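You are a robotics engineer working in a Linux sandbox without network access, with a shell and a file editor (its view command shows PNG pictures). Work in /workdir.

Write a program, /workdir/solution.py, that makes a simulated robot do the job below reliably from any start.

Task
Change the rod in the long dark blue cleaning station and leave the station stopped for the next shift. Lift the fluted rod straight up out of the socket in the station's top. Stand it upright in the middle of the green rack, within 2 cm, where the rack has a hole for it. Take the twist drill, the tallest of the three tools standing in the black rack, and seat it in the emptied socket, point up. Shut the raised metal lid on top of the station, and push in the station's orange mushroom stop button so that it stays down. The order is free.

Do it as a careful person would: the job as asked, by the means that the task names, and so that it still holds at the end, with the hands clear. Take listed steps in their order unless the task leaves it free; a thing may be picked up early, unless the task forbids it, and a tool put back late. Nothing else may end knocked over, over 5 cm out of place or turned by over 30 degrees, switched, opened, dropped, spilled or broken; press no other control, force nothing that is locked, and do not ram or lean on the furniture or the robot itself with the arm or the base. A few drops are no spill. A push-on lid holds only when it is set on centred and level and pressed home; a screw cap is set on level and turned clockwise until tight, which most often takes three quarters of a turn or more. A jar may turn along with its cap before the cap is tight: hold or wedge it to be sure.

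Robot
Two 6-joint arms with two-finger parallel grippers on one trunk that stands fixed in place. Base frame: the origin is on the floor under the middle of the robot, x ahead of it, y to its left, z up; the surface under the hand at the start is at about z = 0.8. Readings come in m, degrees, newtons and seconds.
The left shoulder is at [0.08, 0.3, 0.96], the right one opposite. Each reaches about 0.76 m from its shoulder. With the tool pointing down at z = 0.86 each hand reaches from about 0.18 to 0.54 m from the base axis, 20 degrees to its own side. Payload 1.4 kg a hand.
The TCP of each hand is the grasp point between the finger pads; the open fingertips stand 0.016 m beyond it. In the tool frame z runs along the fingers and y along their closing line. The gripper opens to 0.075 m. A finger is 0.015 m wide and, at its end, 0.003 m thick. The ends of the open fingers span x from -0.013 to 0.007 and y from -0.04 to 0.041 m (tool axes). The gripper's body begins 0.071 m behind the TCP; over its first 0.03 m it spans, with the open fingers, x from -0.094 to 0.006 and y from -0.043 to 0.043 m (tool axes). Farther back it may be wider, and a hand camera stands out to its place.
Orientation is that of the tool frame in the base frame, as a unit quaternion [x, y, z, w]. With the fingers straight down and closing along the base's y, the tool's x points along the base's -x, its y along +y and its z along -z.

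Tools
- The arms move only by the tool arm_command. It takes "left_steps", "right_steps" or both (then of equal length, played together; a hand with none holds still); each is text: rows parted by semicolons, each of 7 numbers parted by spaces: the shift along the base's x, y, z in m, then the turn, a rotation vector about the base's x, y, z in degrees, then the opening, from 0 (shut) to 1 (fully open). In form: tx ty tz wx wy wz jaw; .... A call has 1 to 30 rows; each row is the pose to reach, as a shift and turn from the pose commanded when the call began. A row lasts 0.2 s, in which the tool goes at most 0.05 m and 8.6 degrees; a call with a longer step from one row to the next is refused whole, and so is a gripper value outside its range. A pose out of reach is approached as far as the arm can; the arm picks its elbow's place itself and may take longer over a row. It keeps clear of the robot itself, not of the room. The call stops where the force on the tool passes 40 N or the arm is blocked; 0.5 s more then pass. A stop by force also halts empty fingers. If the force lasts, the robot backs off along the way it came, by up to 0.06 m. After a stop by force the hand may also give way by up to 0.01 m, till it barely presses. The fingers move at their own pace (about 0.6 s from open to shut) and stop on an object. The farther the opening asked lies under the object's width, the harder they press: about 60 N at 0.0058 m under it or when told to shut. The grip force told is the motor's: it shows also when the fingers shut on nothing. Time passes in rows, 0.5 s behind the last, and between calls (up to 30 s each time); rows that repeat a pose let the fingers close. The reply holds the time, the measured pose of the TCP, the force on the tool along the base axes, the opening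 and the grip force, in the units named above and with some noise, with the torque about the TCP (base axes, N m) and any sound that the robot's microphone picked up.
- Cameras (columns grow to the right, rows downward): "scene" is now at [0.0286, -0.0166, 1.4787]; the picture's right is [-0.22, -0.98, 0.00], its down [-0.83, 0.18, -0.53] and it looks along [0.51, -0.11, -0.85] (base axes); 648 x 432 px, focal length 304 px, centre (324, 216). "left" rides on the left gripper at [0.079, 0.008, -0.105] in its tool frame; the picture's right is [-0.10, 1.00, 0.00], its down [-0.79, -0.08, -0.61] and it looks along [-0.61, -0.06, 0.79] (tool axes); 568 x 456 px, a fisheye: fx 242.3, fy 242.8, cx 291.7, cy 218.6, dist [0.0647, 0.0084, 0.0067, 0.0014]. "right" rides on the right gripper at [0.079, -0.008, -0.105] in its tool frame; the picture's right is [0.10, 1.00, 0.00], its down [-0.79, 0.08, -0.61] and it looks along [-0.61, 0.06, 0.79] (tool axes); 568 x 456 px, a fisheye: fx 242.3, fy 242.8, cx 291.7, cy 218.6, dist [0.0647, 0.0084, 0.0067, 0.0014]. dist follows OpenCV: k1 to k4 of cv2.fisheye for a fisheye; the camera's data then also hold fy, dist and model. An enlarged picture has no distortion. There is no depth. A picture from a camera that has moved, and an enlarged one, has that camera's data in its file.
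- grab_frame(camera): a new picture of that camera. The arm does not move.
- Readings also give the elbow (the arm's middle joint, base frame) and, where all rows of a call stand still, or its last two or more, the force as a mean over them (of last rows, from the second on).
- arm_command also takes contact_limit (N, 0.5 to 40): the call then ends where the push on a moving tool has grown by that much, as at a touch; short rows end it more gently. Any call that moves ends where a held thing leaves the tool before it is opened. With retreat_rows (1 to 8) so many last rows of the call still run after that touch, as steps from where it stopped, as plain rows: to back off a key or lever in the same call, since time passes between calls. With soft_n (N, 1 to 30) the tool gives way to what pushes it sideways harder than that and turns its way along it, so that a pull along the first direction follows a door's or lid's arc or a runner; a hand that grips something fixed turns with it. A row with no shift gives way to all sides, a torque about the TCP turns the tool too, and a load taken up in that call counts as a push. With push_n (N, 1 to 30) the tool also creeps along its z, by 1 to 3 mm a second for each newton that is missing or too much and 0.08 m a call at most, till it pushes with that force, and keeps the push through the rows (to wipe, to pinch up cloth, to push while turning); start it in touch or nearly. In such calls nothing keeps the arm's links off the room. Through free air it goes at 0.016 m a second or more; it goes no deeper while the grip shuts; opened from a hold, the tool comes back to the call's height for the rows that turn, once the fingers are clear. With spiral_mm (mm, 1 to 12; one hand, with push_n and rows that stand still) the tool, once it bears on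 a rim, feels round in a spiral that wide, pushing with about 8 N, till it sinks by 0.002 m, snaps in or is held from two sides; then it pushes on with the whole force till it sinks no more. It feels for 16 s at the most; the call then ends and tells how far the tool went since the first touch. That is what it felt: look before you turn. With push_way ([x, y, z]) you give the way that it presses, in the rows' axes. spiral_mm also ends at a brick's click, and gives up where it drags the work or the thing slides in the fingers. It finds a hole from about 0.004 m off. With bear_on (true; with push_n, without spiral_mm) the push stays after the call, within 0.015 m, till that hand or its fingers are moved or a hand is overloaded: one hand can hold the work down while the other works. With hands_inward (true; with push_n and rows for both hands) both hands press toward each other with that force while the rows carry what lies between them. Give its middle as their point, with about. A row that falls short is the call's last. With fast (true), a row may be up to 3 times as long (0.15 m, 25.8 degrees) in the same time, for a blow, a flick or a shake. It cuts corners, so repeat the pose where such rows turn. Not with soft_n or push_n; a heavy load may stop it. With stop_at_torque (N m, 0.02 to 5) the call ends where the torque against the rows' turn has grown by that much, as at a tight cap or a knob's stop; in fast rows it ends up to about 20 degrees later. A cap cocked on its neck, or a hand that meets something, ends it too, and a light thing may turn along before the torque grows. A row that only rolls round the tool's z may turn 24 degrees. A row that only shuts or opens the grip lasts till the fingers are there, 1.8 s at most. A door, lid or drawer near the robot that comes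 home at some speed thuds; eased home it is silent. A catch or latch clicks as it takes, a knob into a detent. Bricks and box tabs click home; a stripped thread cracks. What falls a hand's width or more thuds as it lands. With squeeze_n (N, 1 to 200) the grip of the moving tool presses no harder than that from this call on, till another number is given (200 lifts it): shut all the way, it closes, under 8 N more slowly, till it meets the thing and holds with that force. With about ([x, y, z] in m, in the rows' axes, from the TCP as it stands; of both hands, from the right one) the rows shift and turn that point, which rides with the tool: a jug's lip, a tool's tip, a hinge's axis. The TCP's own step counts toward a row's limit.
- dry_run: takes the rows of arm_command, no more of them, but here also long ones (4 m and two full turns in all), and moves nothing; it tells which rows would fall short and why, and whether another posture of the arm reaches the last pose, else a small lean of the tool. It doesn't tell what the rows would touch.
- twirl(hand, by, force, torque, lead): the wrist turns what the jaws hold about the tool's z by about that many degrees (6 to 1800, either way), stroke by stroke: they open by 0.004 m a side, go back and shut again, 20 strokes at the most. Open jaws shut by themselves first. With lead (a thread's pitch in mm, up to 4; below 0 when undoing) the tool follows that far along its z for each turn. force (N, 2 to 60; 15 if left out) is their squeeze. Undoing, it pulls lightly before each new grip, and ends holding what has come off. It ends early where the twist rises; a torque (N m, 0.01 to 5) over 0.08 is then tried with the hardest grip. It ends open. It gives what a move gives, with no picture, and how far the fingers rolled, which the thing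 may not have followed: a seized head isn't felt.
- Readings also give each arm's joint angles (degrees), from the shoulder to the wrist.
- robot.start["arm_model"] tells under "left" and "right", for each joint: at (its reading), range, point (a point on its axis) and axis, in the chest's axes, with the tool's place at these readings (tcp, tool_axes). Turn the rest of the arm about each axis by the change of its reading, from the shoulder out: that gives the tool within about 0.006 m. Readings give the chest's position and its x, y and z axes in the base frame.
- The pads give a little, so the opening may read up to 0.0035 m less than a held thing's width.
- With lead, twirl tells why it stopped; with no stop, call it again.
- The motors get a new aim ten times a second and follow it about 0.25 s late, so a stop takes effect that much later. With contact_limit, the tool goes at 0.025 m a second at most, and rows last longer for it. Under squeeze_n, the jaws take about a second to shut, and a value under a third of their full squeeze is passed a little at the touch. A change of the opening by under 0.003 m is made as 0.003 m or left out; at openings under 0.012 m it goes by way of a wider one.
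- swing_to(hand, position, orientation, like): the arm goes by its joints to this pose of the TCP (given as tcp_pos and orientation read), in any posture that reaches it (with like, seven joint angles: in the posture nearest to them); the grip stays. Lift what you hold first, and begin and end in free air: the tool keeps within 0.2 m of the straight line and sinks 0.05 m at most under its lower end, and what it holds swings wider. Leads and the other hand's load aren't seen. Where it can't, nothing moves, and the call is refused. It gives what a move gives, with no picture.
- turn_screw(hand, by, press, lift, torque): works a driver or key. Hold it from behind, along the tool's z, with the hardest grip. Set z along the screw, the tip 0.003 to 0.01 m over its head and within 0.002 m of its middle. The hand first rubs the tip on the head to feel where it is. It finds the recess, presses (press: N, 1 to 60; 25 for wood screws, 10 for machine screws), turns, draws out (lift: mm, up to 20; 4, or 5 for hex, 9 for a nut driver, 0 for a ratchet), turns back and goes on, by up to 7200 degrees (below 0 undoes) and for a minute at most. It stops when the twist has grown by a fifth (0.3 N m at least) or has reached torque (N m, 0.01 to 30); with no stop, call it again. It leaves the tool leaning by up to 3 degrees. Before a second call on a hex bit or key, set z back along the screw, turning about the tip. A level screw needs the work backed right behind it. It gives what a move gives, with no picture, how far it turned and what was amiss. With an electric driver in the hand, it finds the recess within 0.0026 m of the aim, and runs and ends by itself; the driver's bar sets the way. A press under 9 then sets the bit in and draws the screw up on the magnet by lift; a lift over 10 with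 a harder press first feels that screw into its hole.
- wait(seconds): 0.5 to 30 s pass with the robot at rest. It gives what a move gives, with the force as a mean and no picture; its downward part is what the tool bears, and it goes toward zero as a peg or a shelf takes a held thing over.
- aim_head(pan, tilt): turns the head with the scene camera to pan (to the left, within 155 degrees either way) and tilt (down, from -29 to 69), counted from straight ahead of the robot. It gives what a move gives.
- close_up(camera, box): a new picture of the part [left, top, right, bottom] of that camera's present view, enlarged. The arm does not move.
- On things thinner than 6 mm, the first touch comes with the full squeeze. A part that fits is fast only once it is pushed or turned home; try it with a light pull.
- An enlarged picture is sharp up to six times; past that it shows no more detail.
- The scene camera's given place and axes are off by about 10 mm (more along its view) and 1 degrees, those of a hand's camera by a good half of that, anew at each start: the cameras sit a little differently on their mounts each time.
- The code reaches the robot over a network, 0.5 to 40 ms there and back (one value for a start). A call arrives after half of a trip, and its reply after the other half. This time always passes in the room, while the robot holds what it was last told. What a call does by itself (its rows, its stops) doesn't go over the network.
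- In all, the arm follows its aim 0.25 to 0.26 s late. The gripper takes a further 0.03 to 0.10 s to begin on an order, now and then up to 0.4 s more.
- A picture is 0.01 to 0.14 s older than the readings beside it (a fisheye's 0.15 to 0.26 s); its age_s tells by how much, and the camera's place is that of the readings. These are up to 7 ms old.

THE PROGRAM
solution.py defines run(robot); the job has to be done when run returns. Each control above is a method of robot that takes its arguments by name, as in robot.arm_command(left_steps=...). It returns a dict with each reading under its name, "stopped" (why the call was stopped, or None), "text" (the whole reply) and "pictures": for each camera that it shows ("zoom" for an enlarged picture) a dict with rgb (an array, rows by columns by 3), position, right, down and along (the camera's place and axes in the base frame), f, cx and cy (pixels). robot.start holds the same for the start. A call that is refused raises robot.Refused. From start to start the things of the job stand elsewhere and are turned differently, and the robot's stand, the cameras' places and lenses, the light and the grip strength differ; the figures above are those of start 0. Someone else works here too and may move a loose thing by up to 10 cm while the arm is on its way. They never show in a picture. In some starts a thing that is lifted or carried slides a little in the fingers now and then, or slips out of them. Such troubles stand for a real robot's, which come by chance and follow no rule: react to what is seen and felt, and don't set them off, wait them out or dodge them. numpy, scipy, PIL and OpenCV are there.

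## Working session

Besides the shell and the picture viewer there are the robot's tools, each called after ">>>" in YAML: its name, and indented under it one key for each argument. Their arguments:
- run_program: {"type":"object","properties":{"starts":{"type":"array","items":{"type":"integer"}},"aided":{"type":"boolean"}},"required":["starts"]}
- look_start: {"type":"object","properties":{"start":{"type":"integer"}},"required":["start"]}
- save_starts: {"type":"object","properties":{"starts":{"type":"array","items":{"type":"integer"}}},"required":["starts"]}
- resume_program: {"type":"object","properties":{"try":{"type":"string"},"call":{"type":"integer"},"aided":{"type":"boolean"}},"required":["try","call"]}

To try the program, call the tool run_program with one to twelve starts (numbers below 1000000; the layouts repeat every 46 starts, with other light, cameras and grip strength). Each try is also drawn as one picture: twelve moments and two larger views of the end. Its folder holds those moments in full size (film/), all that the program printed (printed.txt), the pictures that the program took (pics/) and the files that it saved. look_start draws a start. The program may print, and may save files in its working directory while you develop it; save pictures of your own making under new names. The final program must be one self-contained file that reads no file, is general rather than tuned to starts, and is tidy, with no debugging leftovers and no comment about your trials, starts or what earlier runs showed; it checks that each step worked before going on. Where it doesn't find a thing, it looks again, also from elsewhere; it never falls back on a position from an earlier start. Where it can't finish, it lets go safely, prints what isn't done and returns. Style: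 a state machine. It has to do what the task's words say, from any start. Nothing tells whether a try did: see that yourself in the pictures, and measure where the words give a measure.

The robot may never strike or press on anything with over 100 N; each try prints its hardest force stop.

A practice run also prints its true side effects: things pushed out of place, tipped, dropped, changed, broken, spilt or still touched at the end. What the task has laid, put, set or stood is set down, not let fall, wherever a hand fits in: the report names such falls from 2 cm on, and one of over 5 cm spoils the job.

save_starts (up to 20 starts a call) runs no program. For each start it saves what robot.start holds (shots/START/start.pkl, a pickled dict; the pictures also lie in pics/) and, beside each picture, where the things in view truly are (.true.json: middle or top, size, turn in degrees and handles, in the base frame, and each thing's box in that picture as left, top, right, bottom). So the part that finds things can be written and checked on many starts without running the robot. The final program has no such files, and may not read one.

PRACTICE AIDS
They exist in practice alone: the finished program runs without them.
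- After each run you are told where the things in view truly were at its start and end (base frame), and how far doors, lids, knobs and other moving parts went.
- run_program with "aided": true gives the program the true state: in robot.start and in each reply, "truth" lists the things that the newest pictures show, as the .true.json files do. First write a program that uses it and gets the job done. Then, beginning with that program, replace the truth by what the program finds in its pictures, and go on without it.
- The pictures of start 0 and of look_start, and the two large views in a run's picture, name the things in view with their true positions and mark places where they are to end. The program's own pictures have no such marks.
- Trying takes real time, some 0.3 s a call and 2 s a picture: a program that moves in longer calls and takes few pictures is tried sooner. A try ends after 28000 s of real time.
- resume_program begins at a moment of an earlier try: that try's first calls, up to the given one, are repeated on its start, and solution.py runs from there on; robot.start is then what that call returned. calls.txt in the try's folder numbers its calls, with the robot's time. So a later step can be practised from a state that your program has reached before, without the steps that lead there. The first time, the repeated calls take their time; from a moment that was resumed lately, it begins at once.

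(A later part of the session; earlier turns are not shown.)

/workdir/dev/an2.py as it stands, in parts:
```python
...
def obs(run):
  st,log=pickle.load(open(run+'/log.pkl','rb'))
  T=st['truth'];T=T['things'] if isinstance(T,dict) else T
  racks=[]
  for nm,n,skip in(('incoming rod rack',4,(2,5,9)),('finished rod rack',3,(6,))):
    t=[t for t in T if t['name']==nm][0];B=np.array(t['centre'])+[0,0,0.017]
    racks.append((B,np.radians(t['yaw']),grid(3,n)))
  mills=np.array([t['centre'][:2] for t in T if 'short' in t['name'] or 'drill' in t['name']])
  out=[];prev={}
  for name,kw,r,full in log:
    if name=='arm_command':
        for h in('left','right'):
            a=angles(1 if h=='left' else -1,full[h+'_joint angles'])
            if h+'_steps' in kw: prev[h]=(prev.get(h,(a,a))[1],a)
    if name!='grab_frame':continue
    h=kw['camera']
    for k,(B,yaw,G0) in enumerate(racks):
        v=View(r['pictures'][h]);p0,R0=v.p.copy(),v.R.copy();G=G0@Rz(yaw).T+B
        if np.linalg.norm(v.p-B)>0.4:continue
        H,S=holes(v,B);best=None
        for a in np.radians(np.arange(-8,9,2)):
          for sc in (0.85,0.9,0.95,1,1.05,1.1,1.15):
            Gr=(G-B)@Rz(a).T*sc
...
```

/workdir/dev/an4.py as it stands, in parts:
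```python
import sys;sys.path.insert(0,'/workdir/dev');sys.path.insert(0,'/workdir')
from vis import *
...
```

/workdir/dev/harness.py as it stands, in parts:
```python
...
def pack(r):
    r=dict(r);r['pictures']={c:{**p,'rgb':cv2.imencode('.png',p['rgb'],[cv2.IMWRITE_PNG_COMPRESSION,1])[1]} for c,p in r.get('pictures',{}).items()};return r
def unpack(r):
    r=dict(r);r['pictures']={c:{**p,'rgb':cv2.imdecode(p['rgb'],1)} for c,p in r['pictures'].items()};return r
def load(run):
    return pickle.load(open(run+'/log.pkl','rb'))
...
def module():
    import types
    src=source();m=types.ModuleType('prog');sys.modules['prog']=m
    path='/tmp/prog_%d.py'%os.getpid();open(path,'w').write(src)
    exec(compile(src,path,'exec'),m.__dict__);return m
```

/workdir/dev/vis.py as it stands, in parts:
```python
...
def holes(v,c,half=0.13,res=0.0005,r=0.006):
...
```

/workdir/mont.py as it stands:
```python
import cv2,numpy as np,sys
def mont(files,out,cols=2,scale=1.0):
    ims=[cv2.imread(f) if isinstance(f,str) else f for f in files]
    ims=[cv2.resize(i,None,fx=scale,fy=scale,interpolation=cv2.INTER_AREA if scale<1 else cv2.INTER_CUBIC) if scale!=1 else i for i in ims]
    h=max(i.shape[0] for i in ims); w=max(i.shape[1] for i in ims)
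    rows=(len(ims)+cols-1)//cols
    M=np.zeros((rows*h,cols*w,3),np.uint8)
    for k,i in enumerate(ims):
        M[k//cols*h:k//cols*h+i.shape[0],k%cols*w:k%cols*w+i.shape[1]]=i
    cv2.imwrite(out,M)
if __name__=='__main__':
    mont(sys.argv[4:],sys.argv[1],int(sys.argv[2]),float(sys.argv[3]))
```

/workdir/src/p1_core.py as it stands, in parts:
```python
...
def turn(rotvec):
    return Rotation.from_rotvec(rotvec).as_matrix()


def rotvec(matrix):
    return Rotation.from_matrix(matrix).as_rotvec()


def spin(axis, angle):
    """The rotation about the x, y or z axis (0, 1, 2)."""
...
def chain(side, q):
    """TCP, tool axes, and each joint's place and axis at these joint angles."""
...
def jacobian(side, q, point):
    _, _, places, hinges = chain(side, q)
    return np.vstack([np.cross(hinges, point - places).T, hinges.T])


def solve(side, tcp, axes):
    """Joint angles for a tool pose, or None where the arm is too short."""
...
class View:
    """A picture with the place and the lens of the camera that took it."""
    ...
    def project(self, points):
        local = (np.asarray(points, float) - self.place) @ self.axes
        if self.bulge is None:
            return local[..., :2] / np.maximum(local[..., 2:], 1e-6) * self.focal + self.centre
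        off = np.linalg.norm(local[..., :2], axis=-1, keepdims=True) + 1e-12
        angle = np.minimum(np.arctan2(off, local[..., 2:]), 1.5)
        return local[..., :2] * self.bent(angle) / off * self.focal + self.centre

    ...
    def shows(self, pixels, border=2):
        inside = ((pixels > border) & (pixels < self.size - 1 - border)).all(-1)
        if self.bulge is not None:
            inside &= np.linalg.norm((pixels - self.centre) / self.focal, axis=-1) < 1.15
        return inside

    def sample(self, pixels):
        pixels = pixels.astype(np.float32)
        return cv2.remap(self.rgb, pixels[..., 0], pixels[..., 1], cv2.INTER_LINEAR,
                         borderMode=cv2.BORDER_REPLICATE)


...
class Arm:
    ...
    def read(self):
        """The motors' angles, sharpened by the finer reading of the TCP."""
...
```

View /workdir/pics/m.png

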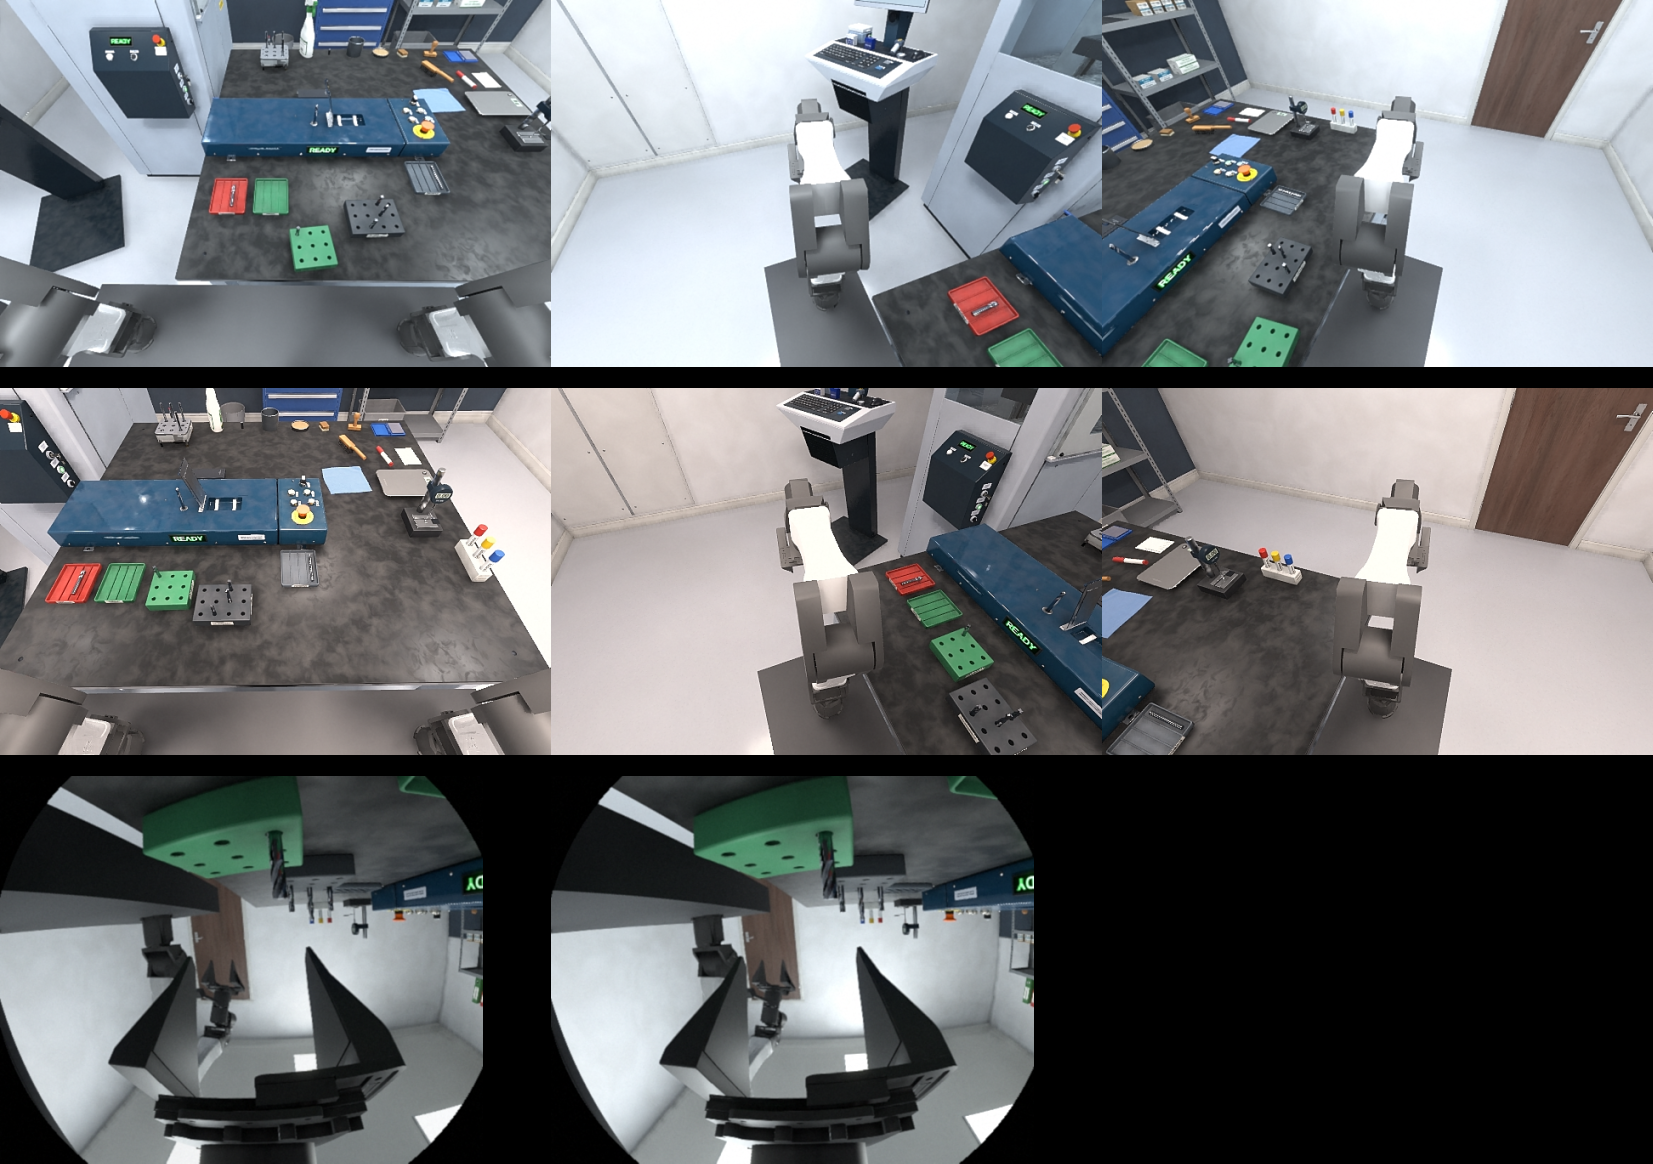

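```bash
cd /workdir
cat > src/p2_vision.py <<'EOF'
# The racks: spacing, radius and depth of the holes, and the height of the top.
PITCH, HOLE_RADIUS, HOLE_DEPTH, RACK_TOP = 0.038, 0.006, 0.026, TABLE + 0.034


class Frame:
    """The place and axes of a thing."""

    def __init__(self, origin, axes=None):
        self.origin = np.array(origin, float)
        self.axes = np.eye(3) if axes is None else axes

    def __call__(self, local):
        return self.origin + np.asarray(local, float) @ self.axes.T

    def local(self, points):
        return (np.asarray(points, float) - self.origin) @ self.axes

    def moved(self, change):
        """This frame shifted and turned along its own axes."""
        return Frame(self(change[:3]), self.axes @ turn(change[3:]))

    @property
    def up(self):
        return self.axes[:, 2]


def circle(count):
    angles = np.arange(count) * 2 * np.pi / count
    return np.stack([np.cos(angles), np.sin(angles), np.zeros(count)], 1)


def overhead(view, frame, half, cell):
    """The picture laid onto a frame's x-y plane: colours, what the picture covers, and local places."""
    along = [np.arange(-h, h + cell / 2, cell) for h in np.broadcast_to(half, 2)]
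    local = np.stack(np.meshgrid(*along, [0.0], indexing='ij'), -1)[:, :, 0]
    pixels = view.project(frame(local))
    return view.sample(pixels), view.shows(pixels), local


def peaks(score, apart, least):
    """Indices of the local maxima of a score, the best first."""
    found = np.argwhere((score == ndimage.maximum_filter(score, apart)) & (score > least))
    return found[np.argsort(-score[tuple(found.T)])]


def settle(frame, misses, spread, scale=0.5):
    """The frame near this one that makes misses(frame) small; spread is how far it may be off."""
    fit = least_squares(lambda x: np.r_[misses(frame.moved(x * spread)), x * scale], np.zeros(6),
                        loss='soft_l1', f_scale=scale, diff_step=None, x_scale=1.0)
    return frame.moved(fit.x * spread)


def dark_spots(view, frame, half):
    """Hole-sized dark spots on a frame's plane: local places and the colour round each."""
    cell = 0.001
    colour, seen, local = overhead(view, frame, half, cell)
    shade = np.log(colour.max(-1) + 6)
    across, down = np.mgrid[-12:13, -12:13] * cell
    radius, angle = np.hypot(across, down) / HOLE_RADIUS, np.arctan2(down, across)

    def mean(image, mask):
        return cv2.filter2D(image, -1, (mask / mask.sum()).astype(np.float32))

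    ring = (radius > 1.35) & (radius < 1.9)
    around = np.sort([mean(shade, ring & (np.cos(angle - k * np.pi / 4) > 0.9)) for k in range(8)], 0)
    score = (around[0] + around[1]) / 2 - mean(shade, radius < 0.65)
    found = tuple(peaks(score * ndimage.binary_erosion(seen, iterations=8), 15, 0.18)[:80].T)
    return local[found], mean(colour, ring)[found]


def greenness(colour):
    return (colour[..., 1] - np.maximum(colour[..., 0], colour[..., 2])) / (colour[..., 1] + 10)


def match_grid(spots, columns, rows, slack):
    """The best grid of holes among the spots: which spots, and their cells counted from the middle."""
    best = (0.0, [], [])
    flat = spots[:, :2]
    for corner in flat:
        steps = flat - corner
        near = steps[np.abs(np.log(np.linalg.norm(steps, axis=1) / PITCH + 1e-9)) < slack]
        for a, b in itertools.permutations(near, 2):
            if (a[0] * b[1] - a[1] * b[0]) < np.cos(1.2 * slack) * np.linalg.norm(a) * np.linalg.norm(b):
                continue
            cells = steps @ np.linalg.inv([a, b])
            for tolerance in (0.2, 0.25, 0.2):
                whole = np.round(cells)
                hit = (np.linalg.norm(cells - whole, axis=1) < tolerance) & (np.abs(whole).max(1) <= 3)
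                terms = np.c_[flat, np.ones(len(flat))]
                cells = terms @ np.linalg.lstsq(terms[hit], whole[hit], rcond=None)[0]
            worth = hit * (1 - 2 * np.linalg.norm(cells - whole, axis=1))
            for start in itertools.product(range(1 - columns, 1), range(1 - rows, 1)):
                index = whole - start
                inside = hit & (index >= 0).all(1) & (index < [columns, rows]).all(1)
                if worth[inside].sum() > best[0] and (np.ptp(index[inside], axis=0) == [columns - 1, rows - 1]).all():
                    best = (worth[inside].sum(), np.flatnonzero(inside), index[inside] - [(columns - 1) / 2, (rows - 1) / 2])
    return best[1:]


class Rack:
    """A block with a grid of holes. Its frame lies in the middle of its top."""

    def __init__(self, name, rows, green):
        self.name, self.rows, self.green = name, rows, green
        self.holes = np.array([[i - 1, j - (rows - 1) / 2, 0] for i in range(3) for j in range(rows)]) * PITCH
        self.half = np.array([3, rows]) * PITCH / 2 + 0.001

    def find(self, view, near, half, slack, spread):
        """The rack's frame if the picture shows it within half of the frame near, else None."""
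        spots, colours = dark_spots(view, near, half)
        spots = spots[(greenness(colours) > 0.1) == self.green]
        used, cells = match_grid(spots, 3, self.rows, slack)
        if len(used) < self.rows + 3:
            return None
        model, places = np.c_[cells * PITCH, np.zeros(len(cells))], spots[used]
        product = (model - model.mean(0)).T @ (places - places.mean(0))
        axes = spin(2, np.arctan2(product[0, 1] - product[1, 0], product[0, 0] + product[1, 1]))
        frame = Frame(near(places.mean(0) - axes @ model.mean(0)), near.axes @ axes)
        pixels = view.project(near(places))
        frame = settle(frame, lambda f: (view.project(f(model)) - pixels).ravel(), spread, 1.0)
        misses = np.linalg.norm(frame.local(meet(view, pixels, frame)) - model, axis=1)
        return frame if np.median(misses) < 0.002 else None

    def centres(self, view, frame):
        """The empty holes that the picture shows plainly: which, and their middles in pixels."""
        spokes, radii = circle(32), np.linspace(0.3, 1.8, 46) * HOLE_RADIUS
        terms = np.c_[np.ones(32), spokes[:, :2], spokes[:, 0] ** 2 - 0.5, spokes[:, 0] * spokes[:, 1]]
        which, middles = [], []
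        for index, middle in enumerate(self.holes):
            for _ in range(3):
                pixels = view.project(frame(middle + spokes[:, None] * radii[:, None]))
                shade = view.sample(pixels).max(-1)
                dark, light = np.median(shade[:, :8]), np.median(shade[:, -6:], 1)
                over = shade - (dark + light[:, None]) / 2
                last = np.clip(len(radii) - 1 - np.argmax(over[:, ::-1] < 0, 1), 0, len(radii) - 2)
                below, above = over[np.arange(32), last], over[np.arange(32), last + 1]
                rim = radii[last] + (radii[1] - radii[0]) * np.clip(below / (below - above - 1e-6), 0, 1)
                weight = np.ones(32)
                for _ in range(6):
                    shape = np.linalg.lstsq(terms * weight[:, None], rim * weight, rcond=None)[0]
                    weight = 1 / (1 + ((rim - terms @ shape) / 0.0004) ** 2)
                middle = middle + np.clip([shape[1], shape[2], 0], -0.003, 0.003)
            if (view.shows(pixels[:, 30]).all() and weight.mean() > 0.8 and dark < 0.75 * np.median(light)
                    and abs(shape[0] / HOLE_RADIUS - 0.95) < 0.15 and np.abs(shape[3:]).max() < 0.002):
                which.append(index)
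                middles.append(view.project(frame(middle)))
        return which, np.array(middles)

    def refine(self, view, frame, spread, least=4):
        """The frame fitted to the holes in the picture, or None if they don't bear it out."""
        fitted = frame
        for _ in range(2):
            which, pixels = self.centres(view, fitted)
            if len(which) < least:
                return None
            fitted = settle(frame, lambda f: (view.project(f(self.holes[which])) - pixels).ravel(), spread, 0.15)
        misses = np.linalg.norm(view.project(fitted(self.holes[which])) - pixels, axis=1)
        self.debug = (which, misses)
        return fitted if np.median(misses) < view.focal[0] * 0.003 else None


def meet(view, pixels, frame):
    """Where the rays of these pixels meet a frame's x-y plane."""
    rays = view.rays(pixels)
    return view.place + rays * ((frame.origin - view.place) @ frame.up / (rays @ frame.up))[..., None]
EOF
cat > dev/an3.py <<'EOF'
import sys; sys.path.insert(0,'/workdir/dev')
from harness import *
P=module();globals().update({k:v for k,v in P.__dict__.items() if not k.startswith('__')})
run=sys.argv[1];st,log=load(run);T={t['name']:t for t in (st['truth']['things'] if isinstance(st['truth'],dict) else st['truth'])}
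G=Rack('green',3,True);B=Rack('black',4,False)
for n,kw,r in log:
    if n=='grab_frame' and kw['camera']=='scene':
        v=View(unpack(r)['pictures']['scene'])
        for K in(G,B):
            t=time.time();f=K.find(v,Frame([0.4,0,RACK_TOP]),(0.25,0.75),0.15,np.array([.1,.1,.003,.003,.003,.3]));print(K.name,f and f.origin,time.time()-t)
c=np.array(T['finished rod rack']['centre']);c[2]=RACK_TOP
class R_:pass
rig=R_();rig.readings=dict(st);arm=Arm(rig,'left');f=None;f0=None;k=0
for n,kw,r in log:
    rig.readings.update(r)
    if n=='grab_frame' and kw['camera']=='left':
        v=View(unpack(r)['pictures']['left']);S=np.array([.03,.03,.03,.1,.1,.3])
        if f is None:
            f=G.find(v,Frame(c),0.13,0.45,S);print(f.origin,f.up)
        f=G.refine(v,f,S) or f;q=arm.read()
        if f0 is None:f0=f;q0=q
        # true motion of the camera = read motion plus the change in the error
        E=f0.axes@f.axes.T;p=f0(f.local(v.place));J=jacobian(1,q,v.place)
        d=np.linalg.solve(J,np.r_[p-v.place,rotvec(E)])
        print(k,len(G.debug[0]),'read',np.round(np.degrees(q-q0),2),'play',np.round(np.degrees(d),2),'hole mm',np.round(1000*(f.origin-f0.origin),1));k+=1
EOF
python3 dev/an3.py runs/013_start8
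```

```text
green [0.4382 0.2944 0.833 ] 0.6143403053283691
black [0.3928 0.1412 0.8321] 0.5102431774139404
green [0.45   0.3069 0.8332] 0.5002028942108154
black [0.4059 0.1522 0.8298] 0.4579043388366699
green None 0.5226366519927979
black None 0.47044992446899414
[0.4667 0.3096 0.8268] [-0.0004 -0.0139  0.9999]
0 8 read [0. 0. 0. 0. 0. 0.] play [-0.  0. -0. -0. -0. -0.] hole mm [0. 0. 0.]
1 7 read [ 0.23  0.42  0.09 -0.01  0.22 -0.  ] play [ 0.14 -0.18 -0.11  0.58 -0.01  0.19] hole mm [ 1.2 -0.6 -0.2]
2 7 read [ 0.5   0.4   0.09 -0.01  0.4   0.  ] play [ 0.1  -0.21 -0.04  0.49  0.03  0.18] hole mm [ 1.2 -0.2 -0.3]
3 5 read [ 0.68  0.41  0.09 -0.01  0.5   0.1 ] play [ 0.01 -0.48  0.14  0.34 -0.28 -0.07] hole mm [ 1.4 -0.5 -0.4]
4 7 read [ 0.99  0.4   0.09 -0.21  0.7   0.  ] play [ 0.01 -0.16  0.11  0.03 -0.07 -0.11] hole mm [ 0.6  0.1 -0. ]
5 7 read [ 1.14  0.41  0.1  -0.2   0.82  0.1 ] play [ 0.06 -0.14 -0.01  0.3  -0.04  0.03] hole mm [ 0.9 -0.1 -0. ]
6 8 read [ 1.35  0.39  0.08 -0.11  0.92  0.3 ] play [ 0.02 -0.02 -0.08  0.21 -0.    0.  ] hole mm [ 0.4  0.  -0. ]
7 8 read [ 1.48  0.41  0.13 -0.19  1.01  0.2 ] play [ 0.05 -0.16  0.08  0.06 -0.08 -0.05] hole mm [ 0.5 -0.4 -0.1]
8 8 read [ 1.41  0.43  0.13 -0.19  0.99  0.2 ] play [ 0.13 -0.16  0.1   0.04 -0.07 -0.04] hole mm [ 0.5 -0.9 -0.1]
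9 8 read [ 1.3   0.42  0.19 -0.21  0.99  0.1 ] play [ 0.21 -0.22  0.17 -0.07 -0.12 -0.1 ] hole mm [ 0.4 -1.8 -0.1]
10 6 read [ 1.35  0.41  0.21 -0.2   1.01  0.2 ] play [ 0.18 -0.16  0.12 -0.05 -0.09 -0.1 ] hole mm [ 0.4 -1.4 -0.1]
11 8 read [ 1.08  0.4   0.37 -0.52  1.   -0.1 ] play [ 0.38 -0.13  0.01  0.22  0.01  0.04] hole mm [ 0.7 -2.3 -0.1]
12 8 read [ 1.04  0.38  0.37 -0.51  0.93 -0.1 ] play [ 0.38 -0.1  -0.    0.21  0.03  0.08] hole mm [ 0.6 -2.3 -0.1]
13 7 read [ 0.91  0.42  0.34 -0.24  1.01  0.2 ] play [ 0.26 -0.16  0.1   0.05 -0.15 -0.13] hole mm [ 0.6 -2.1  0.1]
14 7 read [ 0.89  0.42  0.34 -0.24  0.99  0.21] play [ 0.27 -0.17  0.07  0.13 -0.14 -0.08] hole mm [ 0.7 -2.1  0.1]
15 8 read [ 0.63  0.39  0.35 -0.43  1.02  0.  ] play [ 0.46 -0.17  0.05  0.3   0.07  0.12] hole mm [ 1.2 -2.5 -0. ]
16 8 read [ 0.51  0.41  0.38 -0.32  0.99  0.21] play [ 0.4  -0.21 -0.01  0.42 -0.01  0.09] hole mm [ 1.2 -2.4 -0.2]
17 8 read [ 0.55  0.42  0.35 -0.24  1.    0.21] play [ 0.38 -0.2  -0.01  0.42  0.01  0.09] hole mm [ 1.2 -2.1 -0.2]
18 8 read [ 0.6   0.41  0.35 -0.23  0.98  0.21] play [ 0.32 -0.2  -0.01  0.4   0.02  0.09] hole mm [ 1.2 -1.7 -0.2]
19 8 read [ 0.74  0.38  0.37 -0.11  1.03  0.2 ] play [ 0.11 -0.25  0.21 -0.04 -0.12 -0.16] hole mm [ 0.8 -0.8  0. ]
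20 7 read [ 0.75  0.38  0.37 -0.11  1.02  0.2 ] play [ 0.07 -0.23  0.23 -0.11 -0.15 -0.19] hole mm [ 0.7 -0.7  0.1]
21 6 read [ 0.7   0.37  0.37 -0.11  1.01  0.2 ] play [ 0.21 -0.18  0.15  0.06  0.03 -0.02] hole mm [ 0.9 -0.9  0. ]
22 8 read [ 0.78  0.36  0.38 -0.2   1.12  0.1 ] play [ 0.12 -0.09 -0.    0.18 -0.    0.03] hole mm [ 0.5 -0.6 -0.1]
23 8 read [ 0.78  0.36  0.38 -0.2   1.12  0.1 ] play [ 0.14 -0.08 -0.03  0.24  0.02  0.08] hole mm [ 0.6 -0.7 -0.1]
24 7 read [ 0.79  0.36  0.35 -0.12  1.11  0.1 ] play [ 0.12 -0.02 -0.05  0.21  0.03  0.06] hole mm [ 0.5 -0.5  0. ]
25 7 read [ 0.84  0.39  0.38 -0.11  1.42  0.2 ] play [ 0.12 -0.2   0.08  0.21 -0.03  0.09] hole mm [ 0.9 -0.6 -0.1]
26 7 read [ 0.78  0.39  0.38 -0.11  1.41  0.2 ] play [ 0.16 -0.21  0.09  0.21 -0.03  0.1 ] hole mm [ 0.9 -0.9 -0.1]
27 7 read [ 0.78  0.39  0.38 -0.11  1.41  0.2 ] play [ 0.15 -0.22  0.12  0.15 -0.05  0.06] hole mm [ 0.8 -0.9 -0.1]
28 7 read [ 0.84  0.38  0.39 -0.1   1.43  0.2 ] play [ 0.09 -0.21  0.1   0.17 -0.06  0.06] hole mm [ 0.8 -0.6 -0. ]
29 7 read [ 0.77  0.39  0.38 -0.11  1.42  0.2 ] play [ 0.15 -0.21  0.08  0.21 -0.07  0.08] hole mm [ 0.9 -1.  -0. ]
30 8 read [ 0.84  0.39  0.39 -0.1   1.43  0.2 ] play [ 0.09 -0.22  0.09  0.18 -0.06  0.06] hole mm [ 0.8 -0.5 -0.1]
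31 8 read [ 0.77  0.4   0.38 -0.11  1.41  0.2 ] play [ 0.18 -0.21  0.06  0.26 -0.    0.12] hole mm [ 0.9 -1.  -0.2]
32 7 read [ 0.85  0.39  0.36 -0.02  1.41  0.2 ] play [ 0.11 -0.2   0.05  0.24 -0.02  0.08] hole mm [ 0.8 -0.6 -0.2]
33 7 read [ 0.87  0.39  0.35 -0.03  1.41  0.2 ] play [ 0.08 -0.21  0.08  0.18 -0.03  0.04] hole mm [ 0.8 -0.4 -0.2]
34 8 read [ 0.84  0.39  0.39 -0.3   1.32 -0.1 ] play [ 0.06 -0.28  0.17  0.06 -0.07 -0.03] hole mm [ 0.8 -0.3 -0.3]
35 7 read [ 0.84  0.4   0.38 -0.31  1.32 -0.1 ] play [ 0.05 -0.23  0.17  0.02 -0.04 -0.01] hole mm [ 0.7 -0.2 -0.2]
36 8 read [ 0.83  0.39  0.38 -0.31  0.93 -0.1 ] play [ 0.17 -0.23 -0.    0.45  0.04  0.15] hole mm [ 1.3 -0.5 -0.3]
37 7 read [ 0.83  0.39  0.39 -0.31  0.93 -0.  ] play [ 0.18 -0.09 -0.07  0.43  0.14  0.19] hole mm [ 1.  -0.3 -0.2]
38 7 read [ 0.77  0.39  0.37 -0.22  0.91 -0.1 ] play [ 0.18 -0.23  0.08  0.26  0.    0.03] hole mm [ 1.1 -0.7 -0.2]
39 8 read [ 0.78  0.39  0.37 -0.22  0.9  -0.1 ] play [ 0.17 -0.25  0.08  0.29 -0.02  0.03] hole mm [ 1.2 -0.7 -0.2]
40 7 read [ 0.79  0.38  0.37 -0.21  0.91 -0.1 ] play [ 0.19 -0.23  0.08  0.27  0.02  0.04] hole mm [ 1.1 -0.7 -0.2]
41 7 read [ 0.86  0.39  0.38 -0.21  1.11  0.4 ] play [ 0.08 -0.12  0.01  0.21 -0.03 -0.03] hole mm [ 0.7 -0.3 -0. ]
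42 8 read [ 0.86  0.39  0.38 -0.21  1.11  0.4 ] play [ 0.08 -0.15  0.02  0.22 -0.04 -0.02] hole mm [ 0.8 -0.3 -0. ]
43 8 read [ 0.87  0.41  0.38 -0.21  1.1   0.4 ] play [ 0.07 -0.17  0.01  0.25 -0.04 -0.02] hole mm [ 0.8 -0.3 -0.2]
44 7 read [ 0.88  0.4   0.39 -0.21  1.1   0.8 ] play [ 0.06 -0.07  0.04  0.11  0.02 -0.02] hole mm [ 0.5 -0.1  0. ]
45 7 read [ 0.88  0.4   0.39 -0.21  1.1   0.8 ] play [ 0.11 -0.05 -0.06  0.27  0.09  0.07] hole mm [ 0.6 -0.2 -0.1]
46 7 read [ 0.89  0.39  0.39 -0.2   1.1   1.2 ] play [ 0.04  0.02  0.15 -0.23  0.04 -0.16] hole mm [0.2 0.1 0.4]
47 8 read [ 0.89  0.4   0.4  -0.2   1.1   1.2 ] play [ 0.08  0.    0.08 -0.08  0.04 -0.12] hole mm [ 0.3 -0.1  0.2]
48 6 read [ 0.93  0.41  0.4  -0.2   1.12  1.2 ] play [ 0.07 -0.09  0.2  -0.2  -0.01 -0.17] hole mm [ 0.4 -0.1  0.2]
49 8 read [ 0.94  0.38  0.44 -0.23  1.12  1.2 ] play [ 0.08 -0.07  0.12 -0.07  0.01 -0.12] hole mm [ 0.5 -0.2  0.2]
50 7 read [ 0.88  0.38  0.47 -0.41  1.11  0.9 ] play [ 0.04 -0.07  0.14 -0.09 -0.09 -0.12] hole mm [ 0.5 -0.3  0.4]
51 7 read [ 0.88  0.38  0.47 -0.41  1.11  0.9 ] play [ 0.06 -0.07  0.15 -0.1  -0.05 -0.11] hole mm [ 0.5 -0.3  0.4]
52 8 read [ 0.95  0.38  0.46 -0.22  1.12  0.9 ] play [ 0.11 -0.03  0.05  0.1   0.11  0.09] hole mm [ 0.6 -0.1  0.2]
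53 8 read [ 0.88  0.39  0.46 -0.22  1.1   0.7 ] play [ 0.18 -0.14  0.16  0.02  0.07  0.04] hole mm [ 0.8 -0.6  0.1]
54 8 read [ 0.95  0.35  0.5  -0.09  1.14  0.69] play [-0.01 -0.14  0.2  -0.18 -0.08 -0.12] hole mm [ 0.3 -0.   0.2]
55 6 read [0.87 0.37 0.46 0.28 1.12 0.5 ] play [ 0.14 -0.45  0.28  0.08 -0.23 -0.1 ] hole mm [ 1.2 -1.3 -0.2]
56 8 read [0.86 0.38 0.47 0.19 1.12 0.2 ] play [ 0.19 -0.29  0.16  0.15 -0.05  0.02] hole mm [ 1.  -1.1 -0.2]
57 8 read [0.86 0.38 0.47 0.19 1.12 0.2 ] play [ 0.21 -0.24  0.11  0.2  -0.01  0.05] hole mm [ 1.  -1.1 -0.2]
58 8 read [ 0.97  0.37  0.48 -0.51  1.22  0.1 ] play [ 0.14 -0.17  0.11  0.14  0.03  0.09] hole mm [ 0.8 -0.5 -0. ]
59 8 read [ 0.97  0.37  0.48 -0.51  1.22  0.1 ] play [ 0.19 -0.13  0.01  0.34  0.11  0.22] hole mm [ 1.  -0.6 -0.1]
60 8 read [0.96 0.38 0.48 0.09 1.22 0.8 ] play [ 0.12 -0.02  0.07  0.02  0.1   0.02] hole mm [ 0.5 -0.2  0.1]
61 7 read [ 0.64  0.39  1.36 -1.42  0.52  0.6 ] play [ 0.4  -0.25  0.18  0.05 -0.05 -0.05] hole mm [ 0.9 -2.5 -0.1]
62 7 read [ 0.37  0.91  1.41 -2.4   0.91  0.4 ] play [ 0.49 -0.05 -0.09  0.57  0.18  0.3 ] hole mm [ 1.5 -2.3  0.3]
63 6 read [ 0.73  1.31  1.96 -2.83  0.71  0.  ] play [-0.09 -0.54  0.63 -0.68 -0.39 -0.53] hole mm [ 0.5 -0.3 -0.2]
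64 5 read [ 0.44  1.65  2.31 -3.7   0.7   0.6 ] play [ 0.42  0.07  0.03 -0.01  0.21  0.09] hole mm [ 0.3 -2.   0.1]
65 5 read [ 0.69  2.41  2.88 -5.31  0.7   0.3 ] play [ 0.14 -0.1   0.15 -0.07  0.02 -0.1 ] hole mm [ 0.6 -0.5  0.1]
66 6 read [ 0.56  2.88  2.85 -5.22  0.61  0.8 ] play [ 0.27 -0.14  0.31 -0.36  0.06 -0.2 ] hole mm [ 0.5 -1.3  0.1]
67 6 read [ 0.44  1.92  2.7  -4.4   0.61  0.5 ] play [ 0.42 -0.07  0.14  0.05  0.07  0.04] hole mm [ 1.  -2.3  0.5]
68 6 read [ 0.64  1.89  2.   -3.8   0.72  0.3 ] play [ 0.38 -0.17  0.18  0.13  0.18  0.14] hole mm [ 1.3 -1.4  0.1]
69 7 read [ 0.64  1.42  1.81 -3.1   0.71  0.3 ] play [ 0.16 -0.09  0.14 -0.02  0.01 -0.  ] hole mm [ 0.6 -0.8  0.3]
70 6 read [ 0.46  1.03  1.09 -1.71  0.5   0.4 ] play [ 0.45  0.02  0.25 -0.21  0.34  0.07] hole mm [ 0.8 -1.4  0.4]
71 5 read [ 0.53  1.09  1.13 -2.38  0.54  0.39] play [ 0.31 -0.13  0.05 -0.02  0.02  0.1 ] hole mm [-0.1 -2.3 -0.6]
72 5 read [ 0.39  1.05  1.17 -2.51  0.52  0.3 ] play [ 0.39 -0.22  0.18 -0.01 -0.06 -0.1 ] hole mm [ 0.8 -2.6 -0. ]
73 5 read [ 0.75  1.65  1.15 -2.32  0.73  0.4 ] play [ 0.39 -0.22  0.19 -0.01 -0.06 -0.1 ] hole mm [ 0.8 -2.6 -0. ]
74 7 read [ 0.63  1.41  1.09 -1.91  0.82  0.7 ] play [ 0.23 -0.02  0.16 -0.07  0.12  0.01] hole mm [ 0.7 -0.8  0.5]
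75 5 read [ 0.67  1.41  1.1  -1.9   0.8   0.7 ] play [ 0.24  0.14 -0.01  0.12  0.3   0.22] hole mm [ 0.6 -0.3  0.4]
76 7 read [ 0.55  0.93  1.3  -2.71  0.7   0.4 ] play [ 0.25 -0.15  0.14  0.14 -0.01  0.1 ] hole mm [ 1.1 -1.4  0.4]
77 5 read [ 0.8   2.81  2.3  -4.2   0.8   0.8 ] play [ 0.15 -0.25  0.06  0.16 -0.03  0.03] hole mm [ 0.5 -1.  -0.6]
78 4 read [ 0.67  2.97  2.26 -4.62  0.82  0.7 ] play [ 0.09 -0.38  0.34 -0.29 -0.39 -0.48] hole mm [ 0.6 -1.5 -0. ]
```

```bash
cd /workdir; cat > dev/an4.py <<'EOF'
import sys; sys.path.insert(0,'/workdir/dev')
from harness import *
P=module();globals().update({k:v for k,v in P.__dict__.items() if not k.startswith('__')})
run=sys.argv[1];st,log=load(run)
class R_:pass
rig=R_();rig.readings=dict(st);arm=Arm(rig,'left');cmd=None;k=0;q0=None
for i,(n,kw,r) in enumerate(log):
    rig.readings.update(r)
    if n=='swing_to' and kw['hand']=='left':cmd=np.array(kw['position']),Rotation.from_quat(kw['orientation']).as_matrix()
    if n=='arm_command' and cmd and 'left_steps' in kw:
        v=np.array(kw['left_steps'].split(';')[-1].split(),float);cmd=cmd[0]+v[:3],turn(np.radians(v[3:6]))@cmd[1]
        a=solve(1,*cmd);q=arm.read();J=jacobian(1,q,chain(1,q)[0])
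        tau=J.T@np.r_[r.get('left_mean force',r['left_ft_force']),r['left_wrist_torque']]
        k+=1
        if k==2:q0=a
        if 2<=k<int(sys.argv[2]):print(k,'aim',np.round(np.degrees(a-q0),2),'lag',np.round(np.degrees(a-q),2),'tau/K',np.round(np.degrees(-tau/STIFFNESS),2),np.round(1000*(cmd[0]-chain(1,q)[0]),1))
EOF
python3 dev/an4.py runs/013_start12 48; grep -n -m12 "" runs/013_start12/calls.txt | tail -3
```

```text
2 aim [0. 0. 0. 0. 0. 0.] lag [-0.3   0.19 -0.08 -0.41  0.34  0.12] tau/K [ 0.06 -0.09 -0.69 -3.91 -0.28  0.64] [-1.3 -2.8  0.5]
3 aim [  3.37   2.91  24.2  -36.21   7.6   -5.58] lag [ 0.1   0.72  0.21 -0.14  0.45 -0.07] tau/K [ 0.12  0.63  0.56  1.72 -0.98  0.1 ] [-1.4  0.7 -5. ]
4 aim [  3.52   2.91  24.2  -36.21   7.6   -5.58] lag [ 0.09  0.67  0.21 -0.15  0.32 -0.06] tau/K [ 0.23  0.34  0.16  0.33 -1.31  0.27] [-1.1  0.8 -4.9]
5 aim [  3.67   2.91  24.2  -36.21   7.6   -5.58] lag [ 0.23  0.63  0.22 -0.24  0.34 -0.07] tau/K [ 0.22  0.29  0.05 -0.3  -1.25  0.31] [-0.1  1.2 -4.4]
6 aim [  3.82   2.91  24.2  -36.21   7.6   -5.58] lag [ 0.14  0.5   0.22 -0.23  0.23 -0.07] tau/K [ 0.22  0.37  0.09 -0.02 -1.28  0.49] [-0.4  0.8 -3.8]
7 aim [  3.97   2.91  24.2  -36.21   7.6   -5.58] lag [ 0.15  0.51  0.23 -0.23  0.24 -0.17] tau/K [ 0.43  0.08 -0.33 -1.53 -1.62  0.47] [-0.5  0.9 -3.9]
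8 aim [  4.12   2.91  24.2  -36.21   7.6   -5.58] lag [ 0.2   0.49  0.21 -0.24  0.25 -0.17] tau/K [ 0.33  0.14 -0.28 -1.22 -1.62  0.37] [-0.1  1.  -3.6]
9 aim [  4.27   2.91  24.2  -36.21   7.6   -5.58] lag [ 0.16  0.44  0.23 -0.33  0.23 -0.16] tau/K [ 0.48  0.16 -0.3  -1.53 -1.89  0.67] [-0.1  0.8 -3.2]
10 aim [  4.42   2.91  24.2  -36.21   7.6   -5.58] lag [ 0.18  0.38  0.23 -0.32  0.16 -0.17] tau/K [ 0.56  0.23 -0.2  -1.13 -2.25  0.7 ] [ 0.1  0.9 -2.9]
11 aim [  4.27   2.91  24.2  -36.21   7.6   -5.58] lag [-0.    0.38  0.23 -0.32  0.14 -0.17] tau/K [ 0.32  0.2  -0.19 -1.05 -1.59  0.59] [-0.9  0.2 -2.9]
12 aim [  4.12   2.91  24.2  -36.21   7.6   -5.58] lag [ 0.05  0.33  0.26 -0.31  0.22 -0.07] tau/K [ 0.06  0.14 -0.07 -0.27 -0.62  0.01] [-0.8  0.5 -2.7]
13 aim [  3.97   2.91  24.2  -36.21   7.6   -5.58] lag [ 0.    0.35  0.24 -0.33  0.21 -0.06] tau/K [-0.14  0.15  0.12  0.34  0.13 -0.19] [-0.9  0.2 -2.7]
14 aim [  3.82   2.91  24.2  -36.21   7.6   -5.58] lag [-0.07  0.35  0.21 -0.14  0.22  0.04] tau/K [-0.32  0.52  0.52  1.69  0.28 -0.37] [-1.6  0.1 -3. ]
15 aim [  3.67   2.91  24.2  -36.21   7.6   -5.58] lag [-0.09  0.25  0.2   0.25  0.14  0.04] tau/K [-0.4   0.46  0.46  1.27  0.36  0.18] [-2.3  0.8 -3.3]
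16 aim [  3.52   2.91  24.2  -36.21   7.6   -5.58] lag [-0.17  0.32  0.2   0.16  0.22  0.04] tau/K [-0.31  0.17  0.37  1.39  0.97 -0.27] [-2.8  0.3 -3.4]
17 aim [  3.37   2.91  24.2  -36.21   7.6   -5.58] lag [-0.35  0.22  0.23  0.07  0.14  0.03] tau/K [ 0.1   0.26 -0.03 -0.34 -0.91  0.14] [-3.5 -0.4 -2.8]
18 aim [  3.22   2.91  24.2  -36.21   7.6   -5.58] lag [-0.22  0.28  0.17  0.14  0.15  0.13] tau/K [-0.35  0.29  0.49  1.86  1.01 -0.6 ] [-2.6 -0.  -3. ]
19 aim [  3.07   2.91  24.2  -36.21   7.6   -5.58] lag [-0.    0.25  0.22  0.16  0.21  0.34] tau/K [-0.32  0.36  0.33  0.88  0.1   0.06] [-1.6  0.9 -3.1]
20 aim [  3.22   2.91  24.2  -36.21   7.6   -5.58] lag [-0.    0.23  0.19  0.15  0.13  0.24] tau/K [ 0.06  0.24  0.12  0.36 -0.49 -0.03] [-1.3  0.9 -2.8]
21 aim [  3.37   2.91  24.2  -36.21   7.6   -5.58] lag [0.02 0.23 0.19 0.15 0.14 0.24] tau/K [ 0.15  0.25 -0.05 -0.49 -1.11  0.36] [-1.1  1.  -2.8]
22 aim [  3.52   2.91  24.2  -36.21   7.6   -5.58] lag [0.07 0.21 0.2  0.16 0.15 0.23] tau/K [ 0.45  0.26 -0.22 -1.19 -2.01  0.58] [-0.9  1.2 -2.8]
23 aim [  3.67   2.91  24.2  -36.21   7.6   -5.58] lag [0.09 0.16 0.18 0.15 0.04 0.03] tau/K [ 0.56 -0.04 -0.6  -2.64 -2.05  0.84] [-0.6  1.3 -2.4]
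24 aim [  3.67   2.91  24.2  -36.21   7.75  -5.58] lag [0.13 0.16 0.18 0.15 0.21 0.13] tau/K [ 0.12  0.28  0.15  0.32 -0.78  0.21] [-0.7  1.3 -2.3]
25 aim [  3.67   2.91  24.2  -36.21   7.9   -5.58] lag [0.13 0.16 0.18 0.15 0.36 0.13] tau/K [ 0.22  0.14 -0.04 -0.33 -1.02  0.42] [-1.1  1.2 -2.1]
26 aim [  3.67   2.91  24.2  -36.21   8.05  -5.58] lag [0.12 0.19 0.14 0.18 0.51 0.13] tau/K [ 0.06  0.33  0.56  2.05 -0.15 -0.09] [-1.4  1.  -1.9]
27 aim [  3.67   2.91  24.2  -36.21   8.2   -5.58] lag [-0.02  0.19  0.15  0.09  0.24  0.13] tau/K [ 0.11  0.19  0.27  0.93 -0.06  0.15] [-1.5  0.5 -2.1]
28 aim [  3.67   2.91  24.2  -36.21   8.34  -5.58] lag [0.   0.19 0.15 0.09 0.38 0.13] tau/K [ 0.18  0.25  0.16  0.29 -0.88  0.49] [-1.7  0.5 -1.9]
29 aim [  3.67   2.91  24.2  -36.21   8.5   -5.58] lag [0.13 0.21 0.14 0.08 0.55 0.13] tau/K [-0.24  0.3   0.52  1.85  0.75 -0.2 ] [-1.3  0.8 -1.7]
30 aim [  3.67   2.91  24.2  -36.21   8.65  -5.58] lag [0.03 0.19 0.11 0.16 0.3  0.13] tau/K [ 0.1   0.13  0.06 -0.07 -0.49  0.37] [-1.3  0.6 -1.9]
31 aim [  3.67   2.91  24.2  -36.21   8.5   -5.58] lag [0.01 0.19 0.1  0.16 0.16 0.13] tau/K [ 0.    0.18  0.16  0.38 -0.02  0.23] [-1.   0.6 -2. ]
32 aim [  3.67   2.91  24.2  -36.21   8.34  -5.58] lag [ 0.05  0.18  0.13 -0.22  0.11  0.13] tau/K [ 0.02  0.03 -0.01 -0.28 -0.29  0.27] [-0.   0.2 -1.3]
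33 aim [  3.67   2.91  24.2  -36.21   8.2   -5.58] lag [ 0.05  0.18  0.13 -0.22 -0.04  0.13] tau/K [ 0.06  0.04  0.08  0.2  -0.26  0.24] [ 0.4  0.3 -1.5]
34 aim [  3.67   2.91  24.2  -36.21   8.05  -5.58] lag [-0.03  0.13  0.14 -0.22 -0.22  0.03] tau/K [ 0.18  0.16 -0.03 -0.55 -0.83  0.48] [ 0.3  0.2 -1.4]
35 aim [  3.67   2.91  24.2  -36.21   7.9   -5.58] lag [-0.03  0.13  0.14 -0.22 -0.37  0.03] tau/K [ 0.11  0.1  -0.06 -0.63 -0.66  0.66] [ 0.7  0.3 -1.6]
36 aim [  3.67   2.91  24.2  -36.21   7.75  -5.58] lag [0.11 0.21 0.05 0.19 0.01 0.13] tau/K [-0.26  0.25  0.61  2.18  0.66 -0.17] [ 0.   1.  -2.1]
37 aim [  3.67   2.91  24.2  -36.21   7.6   -5.58] lag [ 0.02  0.21  0.04  0.18 -0.14  0.03] tau/K [ 0.06  0.18  0.21  0.65 -0.51  0.1 ] [-0.1  0.7 -2.2]
38 aim [  3.67   2.91  24.2  -36.21   7.45  -5.58] lag [ 0.02  0.21  0.04  0.18 -0.29  0.03] tau/K [-0.04  0.14  0.3   0.94  0.04  0.19] [ 0.3  0.8 -2.3]
39 aim [  3.67   2.91  24.2  -36.21   7.3   -5.58] lag [ 0.05  0.2   0.04  0.08 -0.15  0.13] tau/K [-0.02 -0.02 -0.02  0.01  0.11 -0.05] [ 0.4  0.7 -1.9]
40 aim [  3.67   2.91  24.2  -36.21   7.45  -5.58] lag [ 0.13  0.13  0.03  0.17 -0.01  0.13] tau/K [-0.02  0.14  0.04 -0.01 -0.51  0.06] [ 0.4  1.  -1.5]
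41 aim [  3.67   2.91  24.2  -36.21   7.6   -5.58] lag [0.07 0.18 0.01 0.17 0.14 0.13] tau/K [-0.18  0.13  0.53  2.02  1.04 -0.16] [-0.3  0.6 -1.5]
42 aim [  3.67   2.91  24.2  -36.21   7.75  -5.58] lag [0.06 0.19 0.01 0.16 0.29 0.13] tau/K [-0.16  0.19  0.4   1.41  0.47 -0.19] [-0.7  0.4 -1.3]
43 aim [  3.67   2.91  24.2  -36.21   7.9   -5.58] lag [-0.04  0.13  0.01  0.16 -0.07  0.14] tau/K [ 0.26  0.14 -0.05 -0.37 -1.05  0.29] [-0.4  0.2 -1.4]
44 aim [  3.67   2.91  24.2  -36.21   7.9   -5.38] lag [-0.04  0.13  0.01  0.16 -0.07  0.34] tau/K [ 0.23  0.09 -0.02 -0.3  -0.63  0.33] [-0.2  0.2 -1.4]
45 aim [  3.67   2.91  24.2  -36.21   7.9   -5.18] lag [-0.05  0.19 -0.02  0.15 -0.06  0.53] tau/K [-0.18  0.28  0.65  2.43  0.8  -0.45] [-0.   0.1 -1.5]
46 aim [  3.67   2.91  24.2  -36.21   7.9   -4.98] lag [ 0.02  0.17 -0.01  0.15 -0.05  0.43] tau/K [-0.11  0.06  0.3   1.25  0.49 -0.2 ] [ 0.3  0.4 -1.5]
47 aim [  3.67   2.91  24.2  -36.21   7.9   -4.78] lag [-0.01  0.17 -0.01  0.16 -0.06  0.63] tau/K [ 0.13  0.02 -0.15 -0.59 -0.64  0.18] [ 0.3  0.3 -1.5]
10:10 13.3 s grab_frame
11:11 20.1 s arm_command
12:12 22.4 s arm_command
```

```bash
cd /workdir; python3 dev/fit1.py sb runs/005_start1 runs/006_start2 runs/006_start6 runs/006_start13 runs/006_start34; python3 mont.py pics/m.png 3 0.8 runs/004_start0/pics/00[1-6]_zoom.png
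```

```text
sb n 123 rms mm [1.59 2.51 2.22] deg [0.36 0.28 0.5 ]
(0, 1) 10 [-1.44 -0.66  0.77 -2.11 -1.35  0.1 ] [ 4.8 -1.3 -0.4] [-0.61  0.13  0.03]
(1, -1) 2 [-0.65 -0.21 -0.26 -0.37 -0.22 -0.27] [11.3  2.3 -1. ] [-0.03 -0.67 -0.11]
(1, 1) 12 [ 1.55  2.02 -0.99  2.53  0.6  -0.4 ] [-11.1   2.8   0.6] [-0.   -0.34 -0.17]
(2, -1) 21 [-0.55  0.03 -0.05  0.19 -1.37 -1.84] [6.5 2.1 1.1] [-0.74  0.42 -0.26]
(2, 1) 13 [ 0.67  1.33 -1.33  3.34 -2.01 -0.84] [-4.4  3.1  4.8] [ 0.39 -0.55 -0.19]
(3, -1) 24 [-1.23 -0.07  0.53  0.37 -2.09  1.41] [-0.4  1.5  2.4] [-0.06 -0.89  0.13]
(3, 1) 8 [-0.46 -0.39  0.4  -0.89 -0.62  1.16] [ 7.6  3.3 -1.8] [-0.59 -1.16  0.05]
(4, -1) 2 [ 0.02 -0.91  0.2   0.28  0.03 -0.11] [-4.7  2.5 11.2] [ 0.74 -0.12 -0.07]
(4, 1) 31 [-0.85 -1.17  0.72 -1.06 -0.43  3.83] [6.3 4.2 2.4] [-0.87 -0.12  0.35]
[[-0.     0.044 -0.021  0.916  1.819  0.082]
 [-0.    -0.481  0.075  0.04   0.006  0.957]
 [ 0.    -0.    -0.    -0.    -0.    -0.   ]]
```

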